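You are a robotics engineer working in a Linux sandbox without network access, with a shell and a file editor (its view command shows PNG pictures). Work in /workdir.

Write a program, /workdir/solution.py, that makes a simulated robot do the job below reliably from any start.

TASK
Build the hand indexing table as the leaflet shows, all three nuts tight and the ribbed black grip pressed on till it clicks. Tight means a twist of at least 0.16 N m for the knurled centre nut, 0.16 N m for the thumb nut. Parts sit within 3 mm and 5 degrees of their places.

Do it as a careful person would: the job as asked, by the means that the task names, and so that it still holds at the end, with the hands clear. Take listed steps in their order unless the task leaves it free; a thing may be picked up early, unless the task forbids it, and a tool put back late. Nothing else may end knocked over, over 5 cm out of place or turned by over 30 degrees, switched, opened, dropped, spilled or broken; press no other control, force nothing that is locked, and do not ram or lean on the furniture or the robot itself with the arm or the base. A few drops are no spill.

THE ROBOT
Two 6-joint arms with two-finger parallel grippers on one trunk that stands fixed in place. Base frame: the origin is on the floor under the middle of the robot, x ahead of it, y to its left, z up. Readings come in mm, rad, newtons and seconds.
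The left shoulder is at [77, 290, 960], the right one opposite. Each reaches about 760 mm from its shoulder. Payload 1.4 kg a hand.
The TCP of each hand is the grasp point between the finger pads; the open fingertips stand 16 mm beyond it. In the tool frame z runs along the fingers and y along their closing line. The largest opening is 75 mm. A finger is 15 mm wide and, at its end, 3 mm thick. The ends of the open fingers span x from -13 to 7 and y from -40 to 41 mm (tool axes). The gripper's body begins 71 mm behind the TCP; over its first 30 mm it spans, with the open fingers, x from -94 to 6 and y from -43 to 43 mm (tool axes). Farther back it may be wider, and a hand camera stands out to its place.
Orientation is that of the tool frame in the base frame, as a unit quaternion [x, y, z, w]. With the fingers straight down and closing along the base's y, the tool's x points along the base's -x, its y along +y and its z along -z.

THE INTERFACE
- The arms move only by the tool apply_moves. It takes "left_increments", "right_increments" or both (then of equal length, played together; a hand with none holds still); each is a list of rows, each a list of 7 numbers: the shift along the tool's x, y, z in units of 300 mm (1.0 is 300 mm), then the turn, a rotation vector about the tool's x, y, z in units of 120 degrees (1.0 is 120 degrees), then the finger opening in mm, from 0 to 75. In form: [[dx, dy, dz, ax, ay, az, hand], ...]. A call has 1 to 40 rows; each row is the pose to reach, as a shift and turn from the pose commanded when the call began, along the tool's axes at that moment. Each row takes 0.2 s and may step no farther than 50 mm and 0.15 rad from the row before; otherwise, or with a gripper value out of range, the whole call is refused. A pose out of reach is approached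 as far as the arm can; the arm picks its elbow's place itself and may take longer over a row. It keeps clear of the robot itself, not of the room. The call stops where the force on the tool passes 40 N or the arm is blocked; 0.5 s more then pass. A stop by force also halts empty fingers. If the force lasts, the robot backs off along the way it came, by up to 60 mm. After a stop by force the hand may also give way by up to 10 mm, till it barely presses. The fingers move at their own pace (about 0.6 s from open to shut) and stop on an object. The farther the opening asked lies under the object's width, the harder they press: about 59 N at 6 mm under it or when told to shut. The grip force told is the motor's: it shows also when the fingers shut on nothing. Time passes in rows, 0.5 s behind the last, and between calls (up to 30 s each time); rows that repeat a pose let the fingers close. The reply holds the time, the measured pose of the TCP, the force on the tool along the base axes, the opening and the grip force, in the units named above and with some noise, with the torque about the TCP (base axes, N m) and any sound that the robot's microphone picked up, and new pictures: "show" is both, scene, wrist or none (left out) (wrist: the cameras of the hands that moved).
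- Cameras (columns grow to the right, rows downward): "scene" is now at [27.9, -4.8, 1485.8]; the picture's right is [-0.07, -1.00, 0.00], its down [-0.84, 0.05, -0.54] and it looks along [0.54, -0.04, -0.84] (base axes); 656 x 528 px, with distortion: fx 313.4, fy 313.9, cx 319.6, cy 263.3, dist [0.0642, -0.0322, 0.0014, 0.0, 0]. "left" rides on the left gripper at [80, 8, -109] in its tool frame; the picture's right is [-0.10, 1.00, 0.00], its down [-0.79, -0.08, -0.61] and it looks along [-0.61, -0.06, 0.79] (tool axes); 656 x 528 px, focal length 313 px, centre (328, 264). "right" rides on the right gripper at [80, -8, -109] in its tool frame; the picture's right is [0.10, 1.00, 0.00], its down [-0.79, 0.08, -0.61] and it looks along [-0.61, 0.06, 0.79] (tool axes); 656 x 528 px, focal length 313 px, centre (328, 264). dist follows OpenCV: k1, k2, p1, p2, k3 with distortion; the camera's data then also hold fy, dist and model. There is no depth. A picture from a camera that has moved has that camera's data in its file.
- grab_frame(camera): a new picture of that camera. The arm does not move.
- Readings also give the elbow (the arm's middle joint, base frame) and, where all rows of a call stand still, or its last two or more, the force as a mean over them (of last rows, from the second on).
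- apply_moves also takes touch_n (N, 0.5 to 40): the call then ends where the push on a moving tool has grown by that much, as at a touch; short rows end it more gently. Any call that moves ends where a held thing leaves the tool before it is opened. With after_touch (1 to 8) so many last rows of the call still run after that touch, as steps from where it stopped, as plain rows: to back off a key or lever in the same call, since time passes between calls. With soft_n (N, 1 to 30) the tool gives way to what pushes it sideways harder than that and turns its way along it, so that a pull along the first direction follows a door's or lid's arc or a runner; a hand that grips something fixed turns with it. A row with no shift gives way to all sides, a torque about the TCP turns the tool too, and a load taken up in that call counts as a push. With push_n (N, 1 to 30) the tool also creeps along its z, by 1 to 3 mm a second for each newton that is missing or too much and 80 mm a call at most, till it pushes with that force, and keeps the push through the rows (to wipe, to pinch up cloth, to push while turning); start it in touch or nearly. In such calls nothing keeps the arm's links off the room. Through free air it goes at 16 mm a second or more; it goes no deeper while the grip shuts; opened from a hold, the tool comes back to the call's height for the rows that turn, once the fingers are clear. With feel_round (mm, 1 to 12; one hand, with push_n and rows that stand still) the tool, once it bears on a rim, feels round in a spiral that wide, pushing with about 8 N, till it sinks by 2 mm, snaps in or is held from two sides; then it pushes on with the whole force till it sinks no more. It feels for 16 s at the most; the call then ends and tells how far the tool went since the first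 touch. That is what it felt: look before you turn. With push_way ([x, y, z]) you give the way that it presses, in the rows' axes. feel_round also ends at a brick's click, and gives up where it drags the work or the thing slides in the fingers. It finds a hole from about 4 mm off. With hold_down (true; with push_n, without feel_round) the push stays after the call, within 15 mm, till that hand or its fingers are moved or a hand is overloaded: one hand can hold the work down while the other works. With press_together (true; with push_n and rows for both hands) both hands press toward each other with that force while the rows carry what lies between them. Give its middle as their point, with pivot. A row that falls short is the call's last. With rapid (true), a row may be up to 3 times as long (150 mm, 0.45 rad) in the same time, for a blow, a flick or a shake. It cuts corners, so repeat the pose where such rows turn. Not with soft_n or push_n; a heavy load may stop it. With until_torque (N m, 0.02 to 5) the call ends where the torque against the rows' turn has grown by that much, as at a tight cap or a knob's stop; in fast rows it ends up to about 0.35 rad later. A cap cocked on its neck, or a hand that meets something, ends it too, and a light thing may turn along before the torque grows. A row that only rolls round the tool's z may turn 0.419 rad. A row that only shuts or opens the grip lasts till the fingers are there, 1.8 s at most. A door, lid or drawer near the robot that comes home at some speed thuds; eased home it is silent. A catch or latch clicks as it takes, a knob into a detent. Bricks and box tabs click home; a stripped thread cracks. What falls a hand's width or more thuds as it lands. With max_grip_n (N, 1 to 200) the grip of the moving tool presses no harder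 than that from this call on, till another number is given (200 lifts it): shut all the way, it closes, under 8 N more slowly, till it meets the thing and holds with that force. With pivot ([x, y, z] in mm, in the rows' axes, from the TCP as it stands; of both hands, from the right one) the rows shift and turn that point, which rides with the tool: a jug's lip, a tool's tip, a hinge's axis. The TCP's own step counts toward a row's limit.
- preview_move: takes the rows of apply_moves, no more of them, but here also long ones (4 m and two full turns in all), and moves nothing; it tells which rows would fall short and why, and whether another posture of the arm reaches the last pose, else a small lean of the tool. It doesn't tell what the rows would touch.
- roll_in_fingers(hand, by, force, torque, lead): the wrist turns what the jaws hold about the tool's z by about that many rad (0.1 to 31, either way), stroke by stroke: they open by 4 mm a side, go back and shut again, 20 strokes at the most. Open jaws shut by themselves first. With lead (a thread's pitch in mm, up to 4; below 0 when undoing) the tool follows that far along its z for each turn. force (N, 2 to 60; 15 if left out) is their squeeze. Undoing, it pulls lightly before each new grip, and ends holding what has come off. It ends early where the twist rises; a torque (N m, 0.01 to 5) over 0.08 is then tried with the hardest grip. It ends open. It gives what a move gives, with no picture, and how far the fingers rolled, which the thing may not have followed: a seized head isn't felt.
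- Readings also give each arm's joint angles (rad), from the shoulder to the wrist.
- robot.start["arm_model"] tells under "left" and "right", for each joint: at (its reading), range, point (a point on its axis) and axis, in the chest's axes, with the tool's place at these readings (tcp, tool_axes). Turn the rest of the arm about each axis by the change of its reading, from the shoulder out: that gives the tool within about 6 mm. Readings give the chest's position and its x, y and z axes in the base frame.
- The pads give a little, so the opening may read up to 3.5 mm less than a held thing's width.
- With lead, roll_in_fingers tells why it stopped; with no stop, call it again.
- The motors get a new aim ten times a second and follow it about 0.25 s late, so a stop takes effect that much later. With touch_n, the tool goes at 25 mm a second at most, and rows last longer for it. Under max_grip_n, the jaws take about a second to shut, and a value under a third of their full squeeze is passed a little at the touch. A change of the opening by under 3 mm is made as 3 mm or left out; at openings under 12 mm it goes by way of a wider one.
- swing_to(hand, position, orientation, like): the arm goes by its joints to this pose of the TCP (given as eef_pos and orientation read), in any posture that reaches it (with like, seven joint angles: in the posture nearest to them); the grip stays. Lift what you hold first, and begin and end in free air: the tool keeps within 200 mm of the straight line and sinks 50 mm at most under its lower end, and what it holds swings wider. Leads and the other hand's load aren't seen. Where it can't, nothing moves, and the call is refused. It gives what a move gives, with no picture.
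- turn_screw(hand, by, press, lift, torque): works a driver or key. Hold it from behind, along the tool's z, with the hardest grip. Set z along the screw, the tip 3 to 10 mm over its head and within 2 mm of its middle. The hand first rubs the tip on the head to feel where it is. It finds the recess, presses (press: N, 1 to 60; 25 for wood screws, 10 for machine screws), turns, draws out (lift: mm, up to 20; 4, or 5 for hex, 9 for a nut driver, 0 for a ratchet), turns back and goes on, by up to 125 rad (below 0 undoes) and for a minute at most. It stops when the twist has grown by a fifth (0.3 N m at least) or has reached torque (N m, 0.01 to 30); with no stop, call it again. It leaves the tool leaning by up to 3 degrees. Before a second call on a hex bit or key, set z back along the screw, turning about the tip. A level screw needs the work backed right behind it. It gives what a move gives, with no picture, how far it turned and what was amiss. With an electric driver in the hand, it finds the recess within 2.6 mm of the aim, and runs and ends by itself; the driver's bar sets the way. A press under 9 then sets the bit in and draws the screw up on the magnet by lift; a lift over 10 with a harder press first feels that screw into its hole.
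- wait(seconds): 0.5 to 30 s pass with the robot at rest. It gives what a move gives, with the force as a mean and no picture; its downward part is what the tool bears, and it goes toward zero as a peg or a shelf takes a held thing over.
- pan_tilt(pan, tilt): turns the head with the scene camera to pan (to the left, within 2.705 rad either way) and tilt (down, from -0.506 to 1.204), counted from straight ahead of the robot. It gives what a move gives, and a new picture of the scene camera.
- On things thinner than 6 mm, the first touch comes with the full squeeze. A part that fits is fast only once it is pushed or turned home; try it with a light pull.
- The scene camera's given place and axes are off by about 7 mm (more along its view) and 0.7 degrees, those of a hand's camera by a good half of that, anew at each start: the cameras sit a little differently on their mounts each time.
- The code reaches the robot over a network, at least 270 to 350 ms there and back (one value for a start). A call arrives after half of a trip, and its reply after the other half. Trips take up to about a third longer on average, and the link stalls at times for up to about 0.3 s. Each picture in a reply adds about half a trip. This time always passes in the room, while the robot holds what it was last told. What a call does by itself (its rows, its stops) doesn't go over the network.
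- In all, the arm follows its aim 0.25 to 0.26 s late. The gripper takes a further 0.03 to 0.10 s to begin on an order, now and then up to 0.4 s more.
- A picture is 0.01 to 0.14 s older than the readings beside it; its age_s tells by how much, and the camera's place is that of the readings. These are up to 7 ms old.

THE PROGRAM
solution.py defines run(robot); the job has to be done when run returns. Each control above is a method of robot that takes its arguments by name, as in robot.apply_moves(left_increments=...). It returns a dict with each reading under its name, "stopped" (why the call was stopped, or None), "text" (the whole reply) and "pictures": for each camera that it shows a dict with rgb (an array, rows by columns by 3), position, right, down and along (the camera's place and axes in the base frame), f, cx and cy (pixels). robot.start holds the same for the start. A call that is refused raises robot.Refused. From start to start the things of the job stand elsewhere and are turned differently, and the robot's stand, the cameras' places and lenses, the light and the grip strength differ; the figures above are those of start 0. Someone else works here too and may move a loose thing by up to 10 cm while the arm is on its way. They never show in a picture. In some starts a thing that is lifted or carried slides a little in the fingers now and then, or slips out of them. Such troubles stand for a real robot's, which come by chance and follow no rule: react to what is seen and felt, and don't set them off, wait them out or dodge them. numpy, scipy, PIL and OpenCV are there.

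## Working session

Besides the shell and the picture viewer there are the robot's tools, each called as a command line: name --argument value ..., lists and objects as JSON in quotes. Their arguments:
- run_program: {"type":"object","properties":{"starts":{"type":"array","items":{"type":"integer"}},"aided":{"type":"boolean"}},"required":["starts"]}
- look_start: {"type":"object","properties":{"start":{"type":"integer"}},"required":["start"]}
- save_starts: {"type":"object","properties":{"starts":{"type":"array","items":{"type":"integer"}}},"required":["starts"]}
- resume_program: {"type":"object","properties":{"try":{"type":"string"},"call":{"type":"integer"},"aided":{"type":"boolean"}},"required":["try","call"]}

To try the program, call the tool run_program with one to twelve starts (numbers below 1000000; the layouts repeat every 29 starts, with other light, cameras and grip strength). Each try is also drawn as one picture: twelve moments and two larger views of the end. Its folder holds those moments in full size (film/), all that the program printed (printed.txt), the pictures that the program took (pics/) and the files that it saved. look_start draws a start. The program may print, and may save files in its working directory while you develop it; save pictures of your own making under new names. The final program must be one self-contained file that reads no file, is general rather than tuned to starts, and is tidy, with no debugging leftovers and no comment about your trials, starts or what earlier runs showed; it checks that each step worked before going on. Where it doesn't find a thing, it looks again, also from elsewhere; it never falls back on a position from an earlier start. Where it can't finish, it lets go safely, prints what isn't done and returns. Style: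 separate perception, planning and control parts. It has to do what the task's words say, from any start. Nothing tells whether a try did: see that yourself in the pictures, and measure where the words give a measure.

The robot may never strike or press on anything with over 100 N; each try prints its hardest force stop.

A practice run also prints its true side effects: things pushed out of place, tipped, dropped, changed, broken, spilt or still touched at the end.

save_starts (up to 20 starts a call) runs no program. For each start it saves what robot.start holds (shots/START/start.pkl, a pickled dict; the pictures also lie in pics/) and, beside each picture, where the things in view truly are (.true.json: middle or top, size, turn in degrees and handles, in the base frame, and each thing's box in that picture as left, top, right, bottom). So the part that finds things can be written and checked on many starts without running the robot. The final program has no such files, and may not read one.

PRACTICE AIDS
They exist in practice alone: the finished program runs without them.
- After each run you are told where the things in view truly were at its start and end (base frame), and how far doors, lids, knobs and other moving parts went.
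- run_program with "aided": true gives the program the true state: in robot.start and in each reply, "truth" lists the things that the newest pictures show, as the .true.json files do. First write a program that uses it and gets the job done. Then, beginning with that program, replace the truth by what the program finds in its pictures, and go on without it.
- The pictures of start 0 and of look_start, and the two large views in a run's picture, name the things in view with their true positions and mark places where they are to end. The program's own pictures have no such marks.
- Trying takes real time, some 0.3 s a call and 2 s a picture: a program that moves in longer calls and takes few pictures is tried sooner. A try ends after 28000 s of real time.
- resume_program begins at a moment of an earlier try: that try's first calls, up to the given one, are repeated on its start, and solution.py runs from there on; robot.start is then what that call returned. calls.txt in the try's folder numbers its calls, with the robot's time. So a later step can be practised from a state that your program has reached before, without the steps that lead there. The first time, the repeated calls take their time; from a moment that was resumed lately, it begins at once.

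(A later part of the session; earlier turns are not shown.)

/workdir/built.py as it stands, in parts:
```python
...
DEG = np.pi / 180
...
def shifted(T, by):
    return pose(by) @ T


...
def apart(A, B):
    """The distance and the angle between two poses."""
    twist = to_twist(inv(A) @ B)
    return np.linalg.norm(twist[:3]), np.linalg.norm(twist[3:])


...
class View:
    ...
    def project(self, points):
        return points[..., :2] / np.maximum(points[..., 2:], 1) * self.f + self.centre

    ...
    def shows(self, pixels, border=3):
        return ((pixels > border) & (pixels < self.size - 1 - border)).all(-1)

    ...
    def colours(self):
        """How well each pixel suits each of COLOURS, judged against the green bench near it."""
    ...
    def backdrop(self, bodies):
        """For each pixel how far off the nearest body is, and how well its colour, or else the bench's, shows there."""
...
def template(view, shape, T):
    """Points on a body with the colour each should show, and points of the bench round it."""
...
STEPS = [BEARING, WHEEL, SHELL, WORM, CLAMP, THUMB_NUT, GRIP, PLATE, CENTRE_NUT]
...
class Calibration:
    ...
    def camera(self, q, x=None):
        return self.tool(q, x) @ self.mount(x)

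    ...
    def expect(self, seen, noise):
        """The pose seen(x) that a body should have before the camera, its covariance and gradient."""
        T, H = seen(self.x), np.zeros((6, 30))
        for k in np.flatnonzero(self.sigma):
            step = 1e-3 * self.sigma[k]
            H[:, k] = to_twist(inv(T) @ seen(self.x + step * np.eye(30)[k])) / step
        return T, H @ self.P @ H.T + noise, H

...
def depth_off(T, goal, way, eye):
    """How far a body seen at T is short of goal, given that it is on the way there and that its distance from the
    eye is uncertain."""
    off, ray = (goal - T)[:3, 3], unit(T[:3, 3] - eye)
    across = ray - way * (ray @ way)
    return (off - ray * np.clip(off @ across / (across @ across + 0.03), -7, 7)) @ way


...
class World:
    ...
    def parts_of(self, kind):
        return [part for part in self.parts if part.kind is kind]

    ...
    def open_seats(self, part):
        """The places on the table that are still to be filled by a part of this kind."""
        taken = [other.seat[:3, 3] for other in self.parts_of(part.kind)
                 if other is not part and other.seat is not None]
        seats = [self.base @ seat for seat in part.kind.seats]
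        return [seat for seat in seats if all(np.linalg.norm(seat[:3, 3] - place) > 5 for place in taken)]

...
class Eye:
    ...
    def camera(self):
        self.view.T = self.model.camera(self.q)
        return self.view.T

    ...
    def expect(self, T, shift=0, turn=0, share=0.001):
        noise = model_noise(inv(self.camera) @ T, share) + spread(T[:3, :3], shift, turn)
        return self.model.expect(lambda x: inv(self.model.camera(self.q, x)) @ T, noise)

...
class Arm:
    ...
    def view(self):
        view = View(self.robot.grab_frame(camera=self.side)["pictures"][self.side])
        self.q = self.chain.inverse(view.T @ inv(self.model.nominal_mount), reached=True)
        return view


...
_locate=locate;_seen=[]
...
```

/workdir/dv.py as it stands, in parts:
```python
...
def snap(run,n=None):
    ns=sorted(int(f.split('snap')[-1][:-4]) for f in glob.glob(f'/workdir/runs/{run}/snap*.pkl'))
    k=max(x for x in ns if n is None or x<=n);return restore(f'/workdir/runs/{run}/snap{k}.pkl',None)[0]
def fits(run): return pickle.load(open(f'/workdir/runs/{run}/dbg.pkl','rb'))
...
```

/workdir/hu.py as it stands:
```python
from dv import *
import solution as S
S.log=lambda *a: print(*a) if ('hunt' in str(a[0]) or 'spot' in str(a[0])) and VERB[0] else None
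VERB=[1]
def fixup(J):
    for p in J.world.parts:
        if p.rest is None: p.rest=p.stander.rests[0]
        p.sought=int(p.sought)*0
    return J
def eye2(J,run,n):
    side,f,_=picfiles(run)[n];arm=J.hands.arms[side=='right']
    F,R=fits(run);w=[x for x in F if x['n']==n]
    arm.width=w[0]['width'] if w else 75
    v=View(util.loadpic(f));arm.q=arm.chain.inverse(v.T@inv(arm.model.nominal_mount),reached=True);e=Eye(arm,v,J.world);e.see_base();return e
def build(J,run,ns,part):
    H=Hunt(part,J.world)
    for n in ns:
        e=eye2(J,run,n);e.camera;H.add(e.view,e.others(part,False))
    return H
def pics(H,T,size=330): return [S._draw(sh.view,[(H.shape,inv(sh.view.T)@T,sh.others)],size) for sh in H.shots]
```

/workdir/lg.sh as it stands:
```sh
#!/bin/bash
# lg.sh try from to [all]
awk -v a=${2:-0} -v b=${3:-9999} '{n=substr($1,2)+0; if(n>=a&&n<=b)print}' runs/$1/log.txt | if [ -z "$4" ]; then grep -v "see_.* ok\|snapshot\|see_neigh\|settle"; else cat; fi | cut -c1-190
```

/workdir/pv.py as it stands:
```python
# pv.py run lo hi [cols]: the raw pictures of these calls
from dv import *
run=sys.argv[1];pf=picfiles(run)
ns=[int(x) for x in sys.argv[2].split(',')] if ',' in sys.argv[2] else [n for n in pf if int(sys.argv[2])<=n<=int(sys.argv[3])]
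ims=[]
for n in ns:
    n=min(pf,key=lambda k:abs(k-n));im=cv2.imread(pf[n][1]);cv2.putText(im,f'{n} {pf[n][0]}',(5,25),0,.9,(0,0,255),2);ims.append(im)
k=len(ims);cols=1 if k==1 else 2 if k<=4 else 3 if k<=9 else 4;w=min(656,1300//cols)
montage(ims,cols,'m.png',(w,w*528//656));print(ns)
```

```bash
cd /workdir; cat src/c_vision.py
```

```text
# ======================================================================================
# Perception I: one picture. Colours tell roughly where a thing is, edges tell exactly.
# A "body" is a pair of a shape and its pose; here poses are in the camera's frame.
# ======================================================================================

COLOURS = ["bench", "light", "steel", "grey", "dark", "red", "brass", "orange"]
Fit = namedtuple("Fit", "T cov support count")


def ramp(value, low, high):
    return np.clip((value - low) / (high - low), 0, 1)


def root(cov):
    values, vectors = np.linalg.eigh(cov)
    return vectors * np.sqrt(np.maximum(values, 1e-12))


class View:
    """A picture without distortion; T is the pose of its camera."""

    def __init__(self, picture):
        self.rgb, self.f = picture["rgb"], picture["f"]
        self.centre = np.array([picture["cx"], picture["cy"]]) - 0.5
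        if picture.get("dist") is not None:
            given, ideal = (np.array([[self.f, 0, self.centre[0]], [0, fy, self.centre[1]], [0, 0, 1]])
                            for fy in (picture.get("fy", self.f), self.f))
            self.rgb = cv2.undistort(self.rgb, given, np.asarray(picture["dist"], float), None, ideal)
        axes = np.c_[picture["right"], picture["down"], picture["along"]]
        self.T = pose(picture["position"], Rotation.from_matrix(axes).as_matrix())
        self.size = np.array(self.rgb.shape[1::-1])
        self.image = cv2.GaussianBlur(np.sqrt(self.rgb.astype(np.float32) / 255 + 0.02), (0, 0), 0.6)

    def project(self, points):
        return points[..., :2] / np.maximum(points[..., 2:], 1) * self.f + self.centre

    def rays(self, pixels):
        return np.concatenate([(pixels - self.centre) / self.f, np.ones(pixels.shape[:-1] + (1,))], -1)

    def shows(self, pixels, border=3):
        return ((pixels > border) & (pixels < self.size - 1 - border)).all(-1)

    @staticmethod
    def sample(image, pixels):
        pixels = pixels.astype(np.float32)
        return cv2.remap(image, pixels[..., 0], pixels[..., 1], cv2.INTER_LINEAR, borderMode=cv2.BORDER_REPLICATE)

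    @cached_property
    def colours(self):
        """How well each pixel suits each of COLOURS, judged against the green bench near it."""
        r, g, b = cv2.split(np.log(cv2.GaussianBlur(self.rgb.astype(np.float32), (0, 0), 0.6) + 8))
        tones = np.dstack([r - g, b - g, g])
        lit = g > min(np.log(50), np.median(g))
        green = lit & (r - g < np.percentile((r - g)[lit], 2) + 0.09)
        sums = cv2.GaussianBlur(np.dstack([tones, np.ones_like(g)]) * green[..., None], (0, 0), 25)
        bench = (sums[..., :3] + 0.02 * np.median(tones[green], axis=0)) / (sums[..., 3:] + 0.02)
        redness, blueness, brightness = cv2.split((tones - bench).astype(np.float32))
        red = ramp(redness + 0.6 * blueness, 0.33, 0.48)
        warm = ramp(-blueness, 0.1, 0.25) * (1 - red)
        orange = ramp(redness - 0.75 + 0.58 * np.exp(1.4 * blueness), -0.04, 0.04)
        clipped = ramp(r, np.log(240), np.log(255))
        black = ramp(-brightness, 0.55, 0.85) * (1 - red)
        neutral = ramp(redness, 0.06, 0.15) * (1 - warm) * (1 - red)
        light = neutral * ramp(brightness, -0.3, -0.05)
        dark = np.maximum(neutral * (0.45 + 0.55 * ramp(-brightness, 0.1, 0.35)), black)  # black may glare grey
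        glint = neutral * ramp(brightness, 0.15, 0.4)
        other = np.maximum.reduce([ramp(redness, 0.06, 0.15), warm, black])
        return np.dstack([1 - other, light, np.maximum(light, 0.4 * other * (1 - warm) * (1 - red)),
                          neutral * (0.5 + 0.5 * ramp(blueness, 0.08, 0.18)), dark, red,
                          np.maximum(warm * (1 - 0.5 * orange), 0.5 * glint),
                          np.maximum(warm * (0.5 + 0.5 * np.maximum(orange, 0.8 * clipped)), 0.5 * glint)])

    @cached_property
    def edge_directions(self):
        """The picture's gradient directions, as doubled angles so that both polarities count."""
        image = cv2.GaussianBlur(self.image, (0, 0), 1.0)
        gx, gy = cv2.Sobel(image, -1, 1, 0) / 8, cv2.Sobel(image, -1, 0, 1) / 8
        xx, xy, yy = (gx * gx).sum(2), (gx * gy).sum(2), (gy * gy).sum(2)
        return cv2.GaussianBlur(np.dstack([xx - yy, 2 * xy]) / (xx + yy + 0.02 ** 2)[..., None], (0, 0), 1.2)

    def cover(self, bodies, grow=2):
        """The pixels that the bodies take up."""
        mask = np.zeros(self.rgb.shape[:2], np.uint8)
        for shape, T in bodies:
            for solid in shape.solids:
                points = carry(T, solid.corners)
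                if points[:, 2].max() > 20:
                    points[:, 2] = np.maximum(points[:, 2], 5)
                    cv2.fillConvexPoly(mask, cv2.convexHull(self.project(points).round().astype(np.int32)), 1)
        return cv2.dilate(mask, np.ones((2 * grow + 1,) * 2, np.uint8)) > 0

    def backdrop(self, bodies):
        """For each pixel how far off the nearest body is, and how well its colour, or else the bench's, shows there."""
        depth, explained = np.full(self.rgb.shape[:2], np.inf), self.colours[..., 0].copy()
        for shape, T in bodies:
            back, colours = inv(T), np.array([COLOURS.index(colour) for colour in shape.colours])
            for pixels in np.array_split(np.argwhere(self.cover([(shape, T)], 0)), 30):
                distance, solid = shape.cast(back[:3, 3], self.rays(pixels[:, ::-1]) @ back[:3, :3].T)
                nearer = distance < depth[tuple(pixels.T)]
                v, u = pixels[nearer].T
                depth[v, u] = distance[nearer]
                explained[v, u] = 1 if shape is LEAFLET else self.colours[v, u, colours[solid[nearer]]]
        return depth, explained


def template(view, shape, T):
    """Points on a body with the colour each should show, and points of the bench round it."""
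    outline = view.project(carry(T, shape.corners))
    step = max(0.7, np.sqrt(cv2.contourArea(cv2.convexHull(outline.astype(np.float32))) / 130),
               np.sqrt(np.prod(np.ptp(outline, axis=0)) / 1200))
    blur = round(1.6 / step)
    low, high = outline.min(0) - (blur + 2.5) * step, outline.max(0) + (blur + 3) * step
    pixels = np.stack(np.meshgrid(*(np.arange(a, b, step) for a, b in zip(low, high))), -1)
    rays, back = view.rays(pixels).reshape(-1, 3), inv(T)
    depth, solid = shape.cast(back[:3, 3], rays @ back[:3, :3].T)
    inside = np.isfinite(depth)
    away = cv2.distanceTransform((~inside).reshape(pixels.shape[:2]).astype(np.uint8), cv2.DIST_L2, 3).ravel()
    keep = inside | ((away > blur + 0.5) & (away < blur + 2.5))
    colour = np.where(inside, np.array([COLOURS.index(c) for c in shape.colours])[solid], 0)
    return (rays * np.where(inside, depth, T[2, 3])[:, None])[keep], colour[keep]


def likeness(view, points, colour, hidden, enough=0.7):
    """How well a template, laid at each of several places, suits the picture: 0 to 1. It counts less where not
    enough of it is in view."""
    pixels = view.project(points)
    u, v = np.moveaxis(np.clip(pixels.round(), 0, view.size - 1).astype(int), -1, 0)
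    seen = view.shows(pixels) & ~hidden[v, u]
    suits = view.colours[v, u, colour] * seen
    body, bench = colour > 0, colour == 0
    share = seen[..., body].sum(-1) / max(1, body.sum())
    within = suits[..., body].sum(-1) / (seen[..., body].sum(-1) + 1)
    around = (suits[..., bench].sum(-1) + 3) / (seen[..., bench].sum(-1) + 5)
    return within * around * ramp(share, 0.1, enough) * (0.8 + 0.2 * share)


def search(view, shape, rest, turns, low, high, hidden, count=4):
    """The best (likeness, pose in the room) of a shape that lies as in rest, within a rectangle."""
    corners = carry(rest, shape.corners)
    extent, middle = np.ptp(corners, axis=0), (corners.min(0) + corners.max(0)) / 2
    step = np.clip(extent[:2].min() / 7, 2.5, 8)
    yaws = np.linspace(*turns, 1 + int(np.ptp(turns) * extent[:2].max() / (3 * step)))
    places = np.mgrid[low[0]:high[0]:step, low[1]:high[1]:step, 0:1].reshape(3, -1).T
    camera = inv(view.T)
    centres = carry(camera, places + middle * Z)
    pixels = view.project(centres)
    ahead = view.shows(pixels) & (centres[:, 2] > extent.max() / 2 + 30)
    places, pixels = places[ahead], pixels[ahead].astype(int)
    hint = view.colours[..., COLOURS.index(shape.colours[0])] * ~hidden
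    window = int(np.clip(0.45 * extent[:2].min() * view.f / (view.T[2, 3] - BENCH), 7, 60))
    places = places[cv2.blur(hint, (window, window))[pixels[:, 1], pixels[:, 0]] > 0.2]
    scores, best_yaws = np.zeros(len(places)), np.zeros(len(places))
    cells = (places[:, :2] // 80) @ [1, 1000]
    for cell in np.unique(cells):
        group = np.flatnonzero(cells == cell)
        centre = places[group].mean(0)
        shifts = (places[group] - centre) @ camera[:3, :3].T
        for yaw in yaws:
            points, colour = template(view, shape, camera @ flat(*centre, yaw) @ pose(-middle * [1, 1, 0]) @ rest)
            score = likeness(view, points + shifts[:, None], colour, hidden)
            best_yaws[group] = np.where(score > scores[group], yaw, best_yaws[group])
            scores[group] = np.maximum(score, scores[group])
            if score.max() < 0.1:
                break
    found = []
    while len(found) < count and scores.max(initial=0) > 0.15:
        k = scores.argmax()
        found.append((scores[k], flat(*places[k], best_yaws[k]) @ pose(-middle * [1, 1, 0]) @ rest))
        scores[np.linalg.norm(places - places[k], axis=1) < 0.6 * extent[:2].max()] = 0
    return found


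def home_in(view, shape, guess, cov, hidden, count):
    """Some poses in which a body's colours suit the picture best, bred from a very uncertain guess."""
    random, spread = np.random.default_rng(0), root(cov)
    mean, scatter = np.zeros(6), 1.6 * np.eye(6)
    for _ in range(7):
        T = guess @ from_twist(spread @ mean)
        points, colour = template(view, shape, T)
        trials = mean + random.standard_normal((900, 6)) @ scatter.T
        twists = trials @ spread.T
        moved = carry(inv(T), points) @ rot(twists[:, 3:]).transpose(0, 2, 1) + twists[:, None, :3]
        score = likeness(view, carry(guess, moved), colour, hidden) - 0.003 * (trials ** 2).sum(1)
        best = trials[np.argsort(-score)[:60]]
        mean, scatter = best.mean(0), 1.15 * root(np.cov(best.T))
    return [guess @ from_twist(spread @ trial) for trial in (mean, *best[:count - 1])]


def edge_normals(view, T, edges):
    along = unit(view.project(carry(T, edges[:, :3] + 0.05 * edges[:, 3:6])) - view.project(carry(T, edges[:, :3])))
    return np.c_[-along[:, 1], along[:, 0]]


def visible_edges(view, shape, T, others=()):
    """A body's creases and outlines that neither it nor the other bodies hide."""
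    eye, edges = inv(T)[:3, 3], shape.edges
    a, b = ((edges[:, k:k + 3] * (eye - edges[:, :3])).sum(1) > 0 for k in (6, 9))
    edges = edges[(a != b) | (a & (edges[:, 12] > 0))]
    points = carry(T, edges[:, :3])
    keep = (points[:, 2] > 20) & view.shows(view.project(points))
    edges, points = edges[keep], points[keep]
    keep = shape.cast(eye, edges[:, :3] - eye)[0] > 1 - 1 / points[:, 2]
    edges, points = edges[keep], points[keep]
    pixels, normals, depth = view.project(points), edge_normals(view, T, edges), points[:, 2:]
    keep = np.ones(len(edges), bool)
    for other, place in others:
        back = inv(place)
        for side in (-2, 2):
            rays = (view.rays(pixels + side * normals) * depth) @ back[:3, :3].T
            keep &= other.cast(back[:3, 3], rays)[0] > 1 - 1.5 / depth[:, 0]
    return edges[keep]


def edge_candidates(view, pixels, normals, reach):
    """Offsets and strengths of the four clearest picture edges across each model edge."""
    steps, along = np.arange(-reach - 1, reach + 1.01, 0.5), np.c_[normals[:, 1], -normals[:, 0]]
    at = pixels[:, None] + steps[:, None] * normals[:, None]
    a, b, c = (view.sample(view.image, at + k * along[:, None]) for k in (-1.2, 0, 1.2))
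    mean = (a + b + c) / 3
    slope = np.linalg.norm(mean[:, 2:] - mean[:, :-2], axis=2)
    sideways = np.linalg.norm(a - c, axis=2)[:, 2:-2] / 2.4
    left, peak, right = slope[:, :-2], slope[:, 1:-1], slope[:, 2:]
    strength = (peak > left) * (peak >= right) * peak ** 4
    strength /= (peak ** 2 + 0.03 ** 2) * (peak ** 2 + 4 * sideways ** 2 + 1e-9)
    offset = steps[2:-2] + 0.25 * (left - right) / np.minimum(left - 2 * peak + right, -1e-6)
    best = np.argsort(-strength, axis=1)[:, :4]
    strength = np.take_along_axis(strength, best, 1)
    return np.where(strength > 0, np.take_along_axis(offset, best, 1), 0), strength


def edge_motion(view, T, edges, normals):
    """Pixels that each edge moves across itself for a twist of the body."""
    points = carry(T, edges[:, :3])
    gain = (np.c_[normals, -(normals * points[:, :2]).sum(1) / points[:, 2]] * view.f / points[:, 2:]) @ T[:3, :3]
    return np.c_[gain, np.cross(edges[:, :3], gain)]


def slide(view, shape, T, cov, others, reach):
    """The pose moved to where its edges, slid over the picture by up to reach pixels, lie best."""
    edges = visible_edges(view, shape, T, others)
    if len(edges) < 8:
        return T
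    edges = edges[::max(1, len(edges) // 250)]
    n, spread = edge_normals(view, T, edges), root(cov)
    shifts = np.mgrid[-reach:reach + 1:1.5, -reach:reach + 1:1.5].reshape(2, -1).T
    found = view.sample(view.edge_directions, view.project(carry(T, edges[:, :3]))[:, None] + shifts)
    agreement = found[..., 0] * (n[:, :1] ** 2 - n[:, 1:] ** 2) + found[..., 1] * 2 * n[:, :1] * n[:, 1:]
    J, weight = edge_motion(view, T, edges, n) @ spread, 10 / len(edges)
    wanted = n @ shifts[agreement.mean(0).argmax()]
    return T @ from_twist(spread @ np.linalg.solve(np.eye(6) + weight * J.T @ J, weight * J.T @ wanted))


def fit_edges(view, shape, guess, cov, others=(), reaches=(8, 4, 2.5), start=None):
    """The likeliest pose of a body, given a guess with the covariance of its twist."""
    spread = root(cov)
    u = np.zeros(6) if start is None else np.linalg.solve(spread, to_twist(inv(guess) @ start))
    for reach in reaches:
        T = guess @ from_twist(spread @ u)
        edges = visible_edges(view, shape, T, others)
        if len(edges) < 12:
            return Fit(guess, cov, 0.0, 0)
        normals = edge_normals(view, T, edges)
        offset, strength = edge_candidates(view, view.project(carry(T, edges[:, :3])), normals, reach)
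        J, change = edge_motion(view, T, edges, normals) @ spread, np.zeros(6)
        for sigma in np.geomspace(reach / 2, max(0.45, reach / 8), 10):
            weight = strength * np.exp(-0.5 * ((offset - (J @ change)[:, None]) / sigma) ** 2)
            weight /= (weight.sum(1, keepdims=True) + 0.25) * sigma ** 2 * (1 + len(edges) / 150)
            information = np.eye(6) + (J.T * weight.sum(1)) @ J
            change = np.linalg.solve(information, J.T @ (weight * offset).sum(1) - u)
        u = u + change
    support = (strength * np.exp(-0.5 * ((offset - (J @ change)[:, None]) / 0.6) ** 2)).max(1).mean()
    return Fit(guess @ from_twist(spread @ u), spread @ np.linalg.solve(information, spread.T), support, len(edges))


def locate(view, shape, guess, cov, others=(), reach=12):
    """fit_edges from the guess itself and from the best slide of it; the better of the two."""
    starts = (None, slide(view, shape, guess, cov, others, reach))
    return max((fit_edges(view, shape, guess, cov, others, (6, 3.5, 2.5), start) for start in starts),
               key=lambda fit: fit.support)
```

```bash
cd /workdir; export OMP_NUM_THREADS=1 OPENBLAS_NUM_THREADS=1; cat > t31.py <<'E'
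# dataset of full and empty seats
from hu import *
import pickle,copy as cp
S.log=lambda *a:None
def feats(e,part):
    kind,others=part.kind,e.others(part,False);view=e.view
    fs=[S._locate(view,kind.shape,*e.expect(shifted(part.seat,-kind.way*s),0.5+2*np.abs(kind.way),0.7,0.003)[:2],others) for s in np.arange(0,min(kind.entry,30)+1,5)]
    askew=S._locate(view,kind.shape,*e.expect(part.seat,3,5,0.004)[:2],others)
    depth,expl=view.backdrop(others);out=[]
    for f in fs:
        T=e.camera@f.T;short=depth_off(T,part.seat,kind.way,e.camera[:3,3])
        pts,col=template(view,kind.shape,f.T);pts,col=pts[col>0],col[col>0];px=view.project(pts);ok=view.shows(px);pts,col,px=pts[ok],col[ok],px[ok]
        u,v=px.round().astype(int).T;vis=depth[v,u]>pts[:,2]-1
        own=view.colours[v,u,col][vis].mean() if vis.any() else 0;alt=expl[v,u][vis].mean() if vis.any() else 0
        out.append((f.support,f.count,short,np.linalg.norm(np.cross((T-part.seat)[:3,3],kind.way)),apart(T,part.seat)[1]/DEG,own,alt,vis.sum()))
    return np.array(out),askew.support
res=[]
runs=[r.split('/')[-1] for p in sys.argv[1:] for r in sorted(glob.glob(f'runs/{p}*'))]
for run in runs:
    try: F,R=fits(run)
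    except Exception: continue
    ns=sorted(int(f.split('snap')[-1][:-4]) for f in glob.glob(f'runs/{run}/snap*.pkl'))
    for f in [f for f in F if f['what']=='see_seated']:
        later=[n for n in ns if f['n']<=n<=f['n']+1]
        if not later: continue
        J=fixup(snap(run,later[0]));W=J.world
        for a in J.hands.arms:a.load=None
        e=eye2(J,run,f['n']);seen=e.camera@f['T']
        mine=[p for p in W.parts if p.kind.name==f['name'] and p.seat is not None]
        if not mine: continue
        p=min(mine,key=lambda p:np.linalg.norm((p.seat-seen)[:3,3]))
        res.append((run,f['n'],p.kind.name,1,*feats(e,p)))
        for k in STEPS:
            todo=[q for q in W.parts_of(k) if q.seat is None]
            if todo:
                q=todo[0];q.T=q.seat=W.open_seats(q)[0];q.in_holder=False
                res.append((run,f['n'],k.name,0,*feats(e,q)));break
    pickle.dump(res,open('seats.pkl','wb'));print(run,len(res),flush=True)
E
timeout 570 python3 t31.py 036 035
```

```text
036_start112 28
036_start113 56
036_start114 84
036_start115 110
036_start116 116
036_start117 124
036_start118 146
036_start119 175
036_start120 204
036_start121 232
036_start122 258
036_start123 287
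035_start100 309
035_start101 337
035_start102 365
035_start103 393
035_start104 421
035_start105 449
035_start106 477
035_start107 505
035_start108 533
035_start109 561
035_start110 567
035_start111 575
```

```bash
cd /workdir; cat > t32.py <<'E'
import pickle,numpy as np
np.set_printoptions(suppress=True,precision=2,linewidth=220)
res=pickle.load(open('seats.pkl','rb'))
for name in ['thrust bearing','worm wheel','half shell','worm shaft','saddle clamp','thumb nut','hand grip','face plate','centre nut']:
    for lab in (1,0):
        rows=[]
        for run,n,nm,l,o,a in res:
            if nm==name and l==lab:
                b=o[np.argmax(o[:,0]*(o[:,1]>30))];rows.append((run[-3:],n,b,a))
        if not rows: continue
        B=np.array([r[2] for r in rows])
        print(name,'FULL' if lab else 'empty',len(rows))
        for j,t in ((0,'sup'),(2,'short'),(3,'side'),(5,'own'),(6,'alt')):
            print('   ',t,np.percentile(B[:,j],[0,5,25,50,75,95,100]),end='')
        print('\n    gain',np.sort(B[:,5]-B[:,6])[:6] if lab else np.sort(B[:,5]-B[:,6])[-6:], 'sup',np.sort(B[:,0])[:6] if lab else np.sort(B[:,0])[-6:])
        if lab: print('    ',[(r[0],r[1],r[2][[0,2,5,6]].round(2).tolist()) for r in sorted(rows,key=lambda r:r[2][5]-r[2][6])[:4]])
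E
python3 t32.py
```

```text
thrust bearing FULL 24
    sup [0.64 0.66 0.68 0.71 0.92 0.93 0.94]    short [-0.78 -0.77 -0.59 -0.31  0.27  1.36  1.66]    side [0.02 0.08 0.17 0.22 0.29 0.49 0.73]    own [0.4  0.66 0.8  0.81 0.84 1.   1.  ]    alt [0.4  0.65 0.69 0.73 0.82 0.98 1.  ]
    gain [-0.  0.  0.  0.  0.  0.] sup [0.64 0.66 0.66 0.67 0.67 0.68]
     [('117', 88, [0.87, -0.71, 0.86, 0.86]), ('119', 85, [0.94, 1.48, 0.66, 0.66]), ('121', 110, [0.93, 0.43, 0.84, 0.84]), ('100', 74, [0.94, 0.68, 0.89, 0.89])]
worm wheel FULL 24
    sup [0.36 0.37 0.38 0.41 0.45 0.47 0.53]    short [-1.79 -1.44 -0.85 -0.34 -0.03  0.53  0.74]    side [0.05 0.11 0.24 0.28 0.46 0.68 0.71]    own [0.74 0.77 0.84 0.9  0.92 0.95 0.95]    alt [0.01 0.01 0.02 0.03 0.09 0.2  0.3 ]
    gain [0.44 0.57 0.67 0.67 0.7  0.7 ] sup [0.36 0.37 0.37 0.38 0.38 0.38]
     [('117', 111, [0.38, 0.35, 0.74, 0.3]), ('109', 106, [0.47, -0.07, 0.79, 0.21]), ('111', 96, [0.38, 0.74, 0.77, 0.09]), ('114', 112, [0.46, -0.55, 0.81, 0.14])]
worm wheel empty 24
    sup [0.09 0.1  0.11 0.13 0.3  0.31 0.31]    short [-2.49 -2.19 -1.55  2.85 18.46 21.55 36.23]    side [0.17 0.21 0.43 0.85 1.45 1.96 2.38]    own [0.01 0.01 0.04 0.06 0.14 0.21 0.27]    alt [0.72 0.83 0.85 0.86 0.89 0.95 0.98]
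    gain [-0.74 -0.72 -0.71 -0.69 -0.68 -0.65] sup [0.3  0.3  0.3  0.31 0.31 0.31]
half shell FULL 46
    sup [0.46 0.51 0.55 0.59 0.63 0.65 0.69]    short [-0.25 -0.19 -0.06  0.07  0.2   0.42  0.55]    side [0.07 0.1  0.38 0.55 0.86 1.4  2.23]    own [0.57 0.67 0.75 0.8  0.85 0.87 0.91]    alt [0.02 0.03 0.04 0.07 0.1  0.13 0.2 ]
    gain [0.37 0.48 0.57 0.58 0.59 0.6 ] sup [0.46 0.47 0.51 0.52 0.52 0.52]
     [('101', 173, [0.57, -0.09, 0.57, 0.2]), ('123', 167, [0.52, 0.32, 0.65, 0.17]), ('107', 157, [0.46, -0.06, 0.66, 0.09]), ('102', 159, [0.47, 0.18, 0.68, 0.1])]
half shell empty 48
    sup [0.12 0.16 0.19 0.22 0.25 0.33 0.47]    short [-8.12 -3.66  0.94  4.08  4.95 14.09 21.25]    side [0.34 0.53 0.86 1.22 1.66 4.27 6.08]    own [0.   0.   0.   0.   0.01 0.05 0.14]    alt [0.59 0.71 0.86 0.92 0.95 0.97 0.99]
    gain [-0.77 -0.77 -0.7  -0.63 -0.6  -0.59] sup [0.29 0.29 0.32 0.34 0.44 0.47]
worm shaft FULL 20
    sup [0.27 0.31 0.39 0.42 0.46 0.52 0.53]    short [-1.07 -0.54 -0.25  0.03  0.31  0.8   1.3 ]    side [0.09 0.15 0.44 0.6  0.82 1.15 1.94]    own [0.32 0.54 0.59 0.64 0.7  0.75 0.8 ]    alt [0.31 0.32 0.4  0.44 0.49 0.55 0.88]
    gain [-0.56  0.09  0.14  0.15  0.16  0.17] sup [0.27 0.31 0.33 0.34 0.38 0.39]
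     [('118', 216, [0.27, -1.07, 0.32, 0.88]), ('100', 187, [0.38, 0.77, 0.58, 0.49]), ('107', 180, [0.49, -0.24, 0.67, 0.54]), ('109', 225, [0.45, 0.13, 0.62, 0.47])]
worm shaft empty 22
    sup [0.12 0.17 0.19 0.2  0.23 0.25 0.25]    short [-10.62 -10.38  -8.59  -2.43   3.53  11.33  12.86]    side [0.33 0.35 1.05 1.39 1.71 2.29 3.11]    own [0.22 0.23 0.27 0.3  0.44 0.56 0.58]    alt [0.71 0.73 0.8  0.86 0.89 0.94 0.94]
    gain [-0.39 -0.38 -0.32 -0.32 -0.32 -0.31] sup [0.24 0.24 0.24 0.25 0.25 0.25]
saddle clamp FULL 40
    sup [0.24 0.51 0.62 0.68 0.71 0.78 0.83]    short [-14.97 -13.78  -0.17   0.17   0.56   0.89   0.97]    side [0.03 0.11 0.32 0.62 0.81 1.37 2.06]    own [0. 0. 1. 1. 1. 1. 1.]    alt [0.   0.   0.   0.   0.   0.75 0.8 ]
    gain [-0.8  -0.77 -0.75 -0.74  0.97  0.98] sup [0.24 0.27 0.52 0.53 0.54 0.56]
     [('119', 249, [0.24, -13.74, 0.0, 0.8]), ('119', 232, [0.27, -11.97, 0.0, 0.77]), ('121', 323, [0.53, -14.56, 0.0, 0.75]), ('114', 223, [0.52, -14.97, 0.0, 0.74])]
saddle clamp empty 40
    sup [0.   0.   0.   0.22 0.38 0.51 0.61]    short [-15.25 -14.91  -5.11  -0.23   0.     7.58  11.95]    side [0.   0.   0.   0.47 0.83 1.3  1.91]    own [0.   0.   0.   0.   0.   0.01 0.03]    alt [0.   0.   0.   0.67 0.76 0.84 0.88]
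    gain [0. 0. 0. 0. 0. 0.] sup [0.45 0.46 0.49 0.51 0.51 0.61]
thumb nut FULL 80
    sup [0.46 0.48 0.53 0.58 0.64 0.69 0.73]    short [-1.15 -0.56 -0.26  2.24  4.98  5.59  5.81]    side [0.04 0.09 0.2  0.35 0.63 0.88 1.28]    own [0.82 0.87 0.9  0.93 0.95 0.96 0.99]    alt [0.06 0.07 0.12 0.16 0.19 0.28 0.33]
    gain [0.54 0.56 0.59 0.6  0.63 0.63] sup [0.46 0.47 0.47 0.48 0.48 0.49]
     [('120', 547, [0.64, 5.6, 0.85, 0.31]), ('102', 273, [0.65, 5.31, 0.88, 0.33]), ('103', 239, [0.72, 5.59, 0.82, 0.23]), ('121', 369, [0.64, 5.44, 0.93, 0.33])]
thumb nut empty 60
    sup [0.   0.02 0.08 0.1  0.13 0.23 0.28]    short [-11.16  -9.12  -6.31  -0.24   3.68   7.22  10.8 ]    side [0.   0.04 0.27 0.56 0.84 1.39 2.66]    own [0.   0.03 0.05 0.1  0.14 0.35 0.44]    alt [0.   0.38 0.82 0.87 0.9  0.94 1.  ]
    gain [-0.28 -0.26 -0.07 -0.01  0.    0.13] sup [0.21 0.23 0.23 0.23 0.25 0.28]
hand grip FULL 18
    sup [0.45 0.46 0.5  0.53 0.56 0.63 0.78]    short [0.58 0.6  0.72 0.77 0.81 1.03 1.19]    side [0.22 0.23 0.39 0.62 0.92 1.17 1.86]    own [0.66 0.68 0.71 0.75 0.84 0.96 0.97]    alt [0.04 0.05 0.33 0.52 0.55 0.57 0.58]
    gain [0.08 0.12 0.13 0.15 0.16 0.18] sup [0.45 0.47 0.47 0.48 0.5  0.5 ]
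     [('102', 416, [0.47, 0.83, 0.66, 0.58]), ('104', 407, [0.53, 0.67, 0.68, 0.57]), ('115', 799, [0.53, 0.71, 0.68, 0.56]), ('103', 420, [0.5, 0.81, 0.69, 0.54])]
hand grip empty 40
    sup [0.01 0.02 0.04 0.06 0.12 0.18 0.23]    short [-15.1  -14.29  -8.57  -2.02   6.39  14.9   19.07]    side [0.05 0.1  0.25 0.44 0.91 1.4  2.05]    own [0.   0.   0.02 0.08 0.24 0.34 0.35]    alt [0.59 0.66 0.87 0.94 0.98 1.   1.  ]
    gain [-0.52 -0.48 -0.48 -0.33 -0.29 -0.25] sup [0.15 0.16 0.17 0.18 0.19 0.23]
face plate FULL 18
    sup [0.55 0.55 0.61 0.66 0.67 0.7  0.7 ]    short [-0.92 -0.84 -0.56 -0.35 -0.09  0.72  0.75]    side [0.02 0.05 0.23 0.31 0.48 0.64 0.65]    own [0.53 0.69 0.87 0.93 0.96 0.98 1.  ]    alt [0.25 0.28 0.36 0.43 0.51 0.58 0.62]
    gain [0.19 0.28 0.3  0.31 0.37 0.38] sup [0.55 0.55 0.56 0.57 0.61 0.61]
     [('103', 444, [0.57, 0.05, 0.53, 0.34]), ('109', 473, [0.68, -0.5, 0.86, 0.58]), ('104', 431, [0.67, -0.12, 0.79, 0.49]), ('123', 496, [0.61, -0.92, 0.72, 0.41])]
face plate empty 18
    sup [0.06 0.07 0.08 0.1  0.13 0.18 0.19]    short [-7.04 -4.59 -1.19 16.76 25.25 36.07 40.07]    side [0.06 0.08 0.27 0.45 0.55 1.46 2.09]    own [0.02 0.05 0.09 0.14 0.5  0.64 0.65]    alt [0.84 0.87 0.89 0.93 0.95 0.97 0.97]
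    gain [-0.45 -0.43 -0.34 -0.33 -0.31 -0.31] sup [0.13 0.13 0.13 0.14 0.18 0.19]
centre nut FULL 35
    sup [0.51 0.59 0.64 0.67 0.69 0.73 0.76]    short [-0.88 -0.69 -0.37  0.09  6.13  6.76  6.84]    side [0.04 0.09 0.19 0.32 0.53 0.9  1.02]    own [0.58 0.68 0.85 0.89 0.9  0.95 0.95]    alt [0.01 0.01 0.02 0.04 0.06 0.24 0.38]
    gain [0.2  0.25 0.53 0.61 0.67 0.72] sup [0.51 0.58 0.6  0.61 0.62 0.62]
     [('102', 463, [0.67, 5.9, 0.58, 0.38]), ('105', 473, [0.72, 6.84, 0.63, 0.38]), ('121', 560, [0.6, 5.84, 0.71, 0.18]), ('123', 522, [0.71, 6.73, 0.76, 0.15])]
centre nut empty 18
    sup [0.15 0.15 0.16 0.21 0.23 0.49 0.51]    short [-11.74 -11.59  -9.34  -7.09  -5.42  -4.58  -4.16]    side [0.75 0.83 1.23 1.77 2.09 2.98 4.49]    own [0.01 0.11 0.21 0.28 0.3  0.41 0.44]    alt [0.7  0.74 0.88 0.93 0.96 0.97 0.97]
    gain [-0.62 -0.59 -0.58 -0.54 -0.53 -0.42] sup [0.23 0.24 0.27 0.34 0.49 0.51]
```

```bash
cd /workdir; ./lg.sh 036_start116 255 340 | grep -v travel; echo; ./lg.sh 036_start117 184 281 | grep -v travel; echo; ./lg.sh 036_start118 283 312 all;  ./lg.sh 036_start118 372 400 all
```

```text
[255]    feed 0 depth -0.3 aside [-0.8  0.1  0. ] f 0.50 off 0.4
[259]    seat half shell 0.46340532727023376
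[261] == half shell right STAGE lean 46 t 714.2
[267]    gripped 22.2 41.5 room 6.0
[270] apply_moves {'stopped': 'stopped in row 5 (right hand): the held thing left the tool; the commanded pose is now the measured one'}
[270] TROUBLE the right arm stopped: stopped in row 5 (right hand): the held thing left the tool; the commanded pose is now the measured one
[276] see_base right base NO sup [0.68] n 72 d [-0.28  0.84  0.39  0.09  0.03  0.02] cam moved [0. 0. 0.] 0.1s
[280]    spot 0.87 [ 425. -346.  756.]
[280]    hunt [ 425. -346.  756.] 58 [([160.1, 0.29], [0.52, 0.47, 0.55]), ([121.95, 0.34], [0.3, 0.38, 0.27]), ([106.13, 0.33], [0.37, 0.2, 0.28])]
[282]    spot 0.66 [ 427. -346.  759.]
[282]    spot 0.55 [ 407. -329.  791.]
[282]    spot 0.41 [ 387. -309.  831.]
[283]    spot 0.64 [ 420. -346.  758.]
[283]    spot 0.52 [ 399. -328.  795.]
[283]    spot 0.36 [ 371. -305.  850.]
[289]    spot 0.91 [ 429. -345.  755.]
[291]    spot 0.70 [ 430. -342.  758.]
[291]    spot 0.58 [ 408. -322.  798.]
[291]    spot 0.41 [ 389. -304.  830.]
[291]    spot 0.38 [543.  19. 823.]
[323] see_base right base NO sup [0.79] n 114 d [-0.4   0.66  0.04  0.05 -0.04  0.04] cam moved [0. 0. 0.] 0.2s
[325]    spot 0.26 [ 426. -340.  757.]
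[327] see_base right base NO sup [0.65] n 50 d [ 1.38 -1.15 -0.81 -0.04  0.03 -0.08] cam moved [0. 0. 0.] 0.1s
[338] TROUBLE the half shell isn't to be found

[186] == worm shaft right final lean 15 t 483.8
[190]    gripped 9.2 58.3 room 6.0
[192] DROP at lift worm shaft tilt 21
[193] TROUBLE let go on purpose
[205]    spot 0.55 [ 374. -457.  787.]
[205]    spot 0.30 [407. -66. 802.]
[205]    spot 0.27 [ 415. -230.  790.]
[207] see_part right sample gear NO sup [0.3] n 233 d [ 1.25  0.1   4.96 -0.43 -0.11 -0.5 ] cam moved [0. 0. 0.] 0.2s
[209] see_part right sample gear NO sup [0.28] n 223 d [ 1.8  -1.61  6.48 -0.12 -0.04 -4.77] cam moved [0. 0. 0.] 0.1s
[211] see_part right sample gear NO sup [0.27 0.27] n 235 d [ 1.37 -1.52  5.3  -0.39  0.04 -0.29] cam moved [0. 0. 0.] 0.2s
[211]    spot 0.26 [ 349. -478.  801.]
[211]    hunt [ 349. -478.  801.] 17 [([0, 0], [0.09, 0.11, 0.03]), ([0, 0], [0.1, 0.05, 0.06]), ([-0.0, 0.0], [0.09, 0.07, 0.1])]
[219]    spot 0.57 [ 377. -466.  785.]
[219]    spot 0.31 [400.  20. 809.]
[219]    spot 0.29 [ 416. -230.  792.]
[219]    spot 0.22 [ 619. -139.  794.]
[228]    spot 0.48 [ 372. -456.  789.]
[228]    spot 0.23 [630. 259. 795.]
[228]    spot 0.21 [413.  27. 791.]
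[260] see_base left base NO sup [0.89] n 58 d [-1.09 -0.14 -0.74  0.01  0.02 -0.05] cam moved [0. 0. 0.] 0.2s
[263] see_part right hand grip+ NO sup [0.65] n 178 d [-1.56  1.25  1.7  -0.2  -0.15  0.41] cam moved [0. 0. 0.] 0.1s
[267]    spot 0.25 [ 420. -192.  782.]
[280] see_base left base NO sup [0.73] n 96 d [-0.66 -0.37 -0.27 -0.04  0.04 -0.03] cam moved [0. 0. 0.] 0.3s
[280] TROUBLE the worm shaft isn't to be found

[284] see_base left base ok sup [0.51] n 958 d [-0.41 -0.22 -0.21 -0.01  0.01 -0.1 ] cam moved [ 0.3  -0.07  0.15] 0.3s
[284] see_seated left saddle clamp ok sup [0.54 0.54 0.54 0.39 0.19 0.54] n 215 d [-0.51  0.76 -4.44  0.68 -0.03 -0.42] cam moved [0. 0. 0.] 0.3s
[284]    seat saddle clamp 0.904945921564347
[284] snapshot saddle clamp
[285]   travel left 1 off 1.1
[286] see_base left base ok sup [0.53] n 554 d [-0.66 -1.39 -1.43 -0.11  0.   -0.04] cam moved [0.63 0.81 0.67] 0.3s
[286] see_part left thumb nut ok sup [0.12 0.67] n 138 d [ 1.31 -0.8   0.22 -0.12 -0.14 -3.64] cam moved [ 0.07 -0.01 -0.04] 0.2s
[287]   travel left 1 off 0.3
[288] see_base left base NO sup [0.64] n 92 d [-0.38 -0.16 -0.35 -0.01 -0.02  0.01] cam moved [0. 0. 0.] 0.3s
[288] see_part left thumb nut ok sup [0.62 0.62] n 138 d [-0.59 -0.27  0.41  0.06  0.02 -1.92] cam moved [ 0.01  0.02 -0.07] 0.3s
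[288] == thumb nut left final lean 0 t 689.6
[289]   settle l err [-0.7  1.5 -2.9] extra weight 0.36 w 44.5
[290] see_base left base NO sup [0.54] n 111 d [-0.11 -0.06 -0.31 -0.02 -0.04 -0.01] cam moved [0. 0. 0.] 0.2s
[290] see_part left thumb nut ok sup [0.53 0.53] n 138 d [ 0.66  0.57  0.88  0.1  -0.01 -0.44] cam moved [-0.02  0.02 -0.24] 0.2s
[294] TROUBLE the fingers closed to 0.2 mm instead of 24
[296] snapshot find
[297]   travel left 1 off 2.7
[298]   travel right 1 off 6.4
[299] see_base right base NO sup [0.62] n 99 d [-1.26  0.44 -0.43  0.01  0.06  0.03] cam moved [0. 0. 0.] 0.2s
[300]   travel right 1 off 2.1
[301] see_base right base ok sup [0.58] n 180 d [-0.48  0.78 -1.   -0.04  0.11  0.06] cam moved [-0.1  -0.71  0.48] 0.3s
[302]   travel right 1 off 2.7
[303] see_base right base ok sup [0.75] n 310 d [ 1.52 -1.08 -0.77  0.08  0.14 -0.19] cam moved [-1.24  0.68  0.45] 0.1s
[303]    spot 0.98 [ 312. -127.  753.]
[303]    spot 0.48 [ 348. -100.  754.]
[303]    hunt [ 312. -127.  753.] 29 [([223.45, 0.7], [0.69, 0.67, 0.71]), ([98.62, 0.25], [0.44, 0.44, 0.45]), ([44.69, 0.16], [0.28, 0.27, 0.29])]
[303]    FOUND thumb nut 0.70 [ 311. -130.  747.] down [-0. -0. -1.]  tilt 2
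[303] snapshot thumb nut
[304]   travel right 1 off 2.7
[305]   travel left 1 off 7.2
[306] see_base left base ok sup [0.54] n 621 d [ 0.37 -0.53  0.43  0.01 -0.06 -0.13] cam moved [-0.38  0.49 -0.38] 0.2s
[306] see_part left thumb nut ok sup [0.61 0.61] n 140 d [-1.07 -1.95 -0.88 -0.06 -0.13 -0.93] cam moved [ 0.01 -0.01  0.05] 0.2s
[306] == thumb nut left final lean 10 t 753.1
[307]   settle l err [ 1.9 -1.3  6.5] extra weight -1.74 w 43.7
[308] see_base left base ok sup [0.61] n 488 d [ 0.46  1.02  0.58 -0.02  0.03 -0.  ] cam moved [-0.52 -1.01 -0.49] 0.1s
[308] see_part left thumb nut ok sup [0.58 0.59] n 138 d [ 0.91 -1.55 -0.16 -0.05 -0.09 -0.48] cam moved [ 0.01 -0.01  0.01] 0.2s
[312]    gripped 23.6 45.7 room 6.0
[372] see_base left base ok sup [0.5] n 1011 d [-0.53 -0.53  0.18 -0.01 -0.02 -0.08] cam moved [ 0.45  0.37 -0.1 ] 0.3s
[372] see_seated left thumb nut ok sup [0.47 0.47 0.52] n 138 d [ 0.54 -1.75 -1.83 -4.53 -1.45  2.22] cam moved [0. 0. 0.] 0.1s
[372]    seat thumb nut 0.006688727513062265
[372] snapshot thumb nut
[373]   travel left 1 off 2.0
[374]   travel right 1 off 2.5
[375] see_base right base ok sup [0.71] n 541 d [-1.36  0.03 -0.34 -0.06  0.01  0.09] cam moved [0.82 0.1  0.02] 0.3s
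[375] see_part right thumb nut ok sup [0.61 0.62] n 140 d [-2.15 -1.67  1.86  0.22 -0.08  1.87] cam moved [ 0.19  0.24 -0.35] 0.2s
[375] == thumb nut right final lean 15 t 970.4
[376]   settle r err [-0.7  0.2 -2.2] extra weight 0.08 w 43.9
[377] see_base right base ok sup [0.68] n 260 d [ 0.3  -0.07 -0.55 -0.06 -0.03 -0.01] cam moved [-0.18 -0.07  0.3 ] 0.3s
[377] see_part right thumb nut ok sup [0.64 0.64] n 140 d [-1.08  1.84 -0.25  0.22 -0.37 -6.12] cam moved [ 0.08 -0.02  0.25] 0.3s
[381] TROUBLE the fingers closed to 0.0 mm instead of 24
[383] snapshot find
[384]   travel right 1 off 2.6
[385] see_base right base ok sup [0.65] n 254 d [-0.59  0.41 -0.45 -0.01  0.05  0.06] cam moved [ 0.17 -0.23  0.19] 0.3s
[386]   travel right 1 off 3.0
[387] see_base right base ok sup [0.75] n 295 d [-0.46  0.41 -0.24 -0.04  0.01  0.12] cam moved [-0.06 -0.31  0.01] 0.3s
[388]   travel right 1 off 3.9
[389] see_base right base ok sup [0.76] n 323 d [ 1.49 -1.08 -0.5   0.09  0.14 -0.22] cam moved [-1.14  0.67  0.28] 0.1s
[389]    spot 0.91 [ 309. -116.  753.]
[389]    spot 0.48 [345. -68. 753.]
[389]    spot 0.34 [318. -70. 752.]
[389]    spot 0.27 [376. -69. 752.]
[389]    hunt [ 309. -116.  753.] 55 [([244.41, 0.75], [0.73, 0.78, 0.73]), ([111.79, 0.27], [0.46, 0.5, 0.49]), ([59.38, 0.25], [0.44, 0.46, 0.33])]
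[389]    FOUND thumb nut 0.75 [ 312. -116.  747.] down [-0. -0. -1.]  tilt 1
[389] snapshot thumb nut
[390]   travel right 1 off 4.8
[391] see_base right base ok sup [0.68] n 548 d [-1.05  0.34 -0.16 -0.03  0.01  0.14] cam moved [ 0.42 -0.08 -0.01] 0.3s
[391] see_part right thumb nut ok sup [0.74 0.74] n 138 d [-0.23 -0.51  1.1  -0.   -0.09  1.54] cam moved [-0.01  0.05 -0.19] 0.2s
[391] == thumb nut right DRAG lean 0 t 1023.1
[392]   settle r err [1.3 1.1 2.8] extra weight -1.20 w 0.0
[393] see_base right base NO sup [0.79] n 109 d [ 0.06  0.34 -0.22  0.02 -0.04  0.  ] cam moved [0. 0. 0.] 0.3s
[393] see_part right thumb nut ok sup [0.72 0.72] n 138 d [-2.7  -2.13  1.04  0.11  0.13 -2.32] cam moved [ 0.05  0.12 -0.28] 0.2s
[395]    touch [-1.3 -0.7  0.1] by [32. 86.  0.]
```

```bash
cd /workdir; export OMP_NUM_THREADS=1 OPENBLAS_NUM_THREADS=1; python3 pv.py 036_start118 290,377,303,389; cp m.png m1.png; python3 pv.py 036_start116 276,278,280,289; cp m.png m2.png; python3 pv.py 036_start117 200,202,204,205; cp m.png m3.png
```

```text
[290, 377, 303, 389]
[276, 278, 280, 289]
[200, 202, 204, 205]
```

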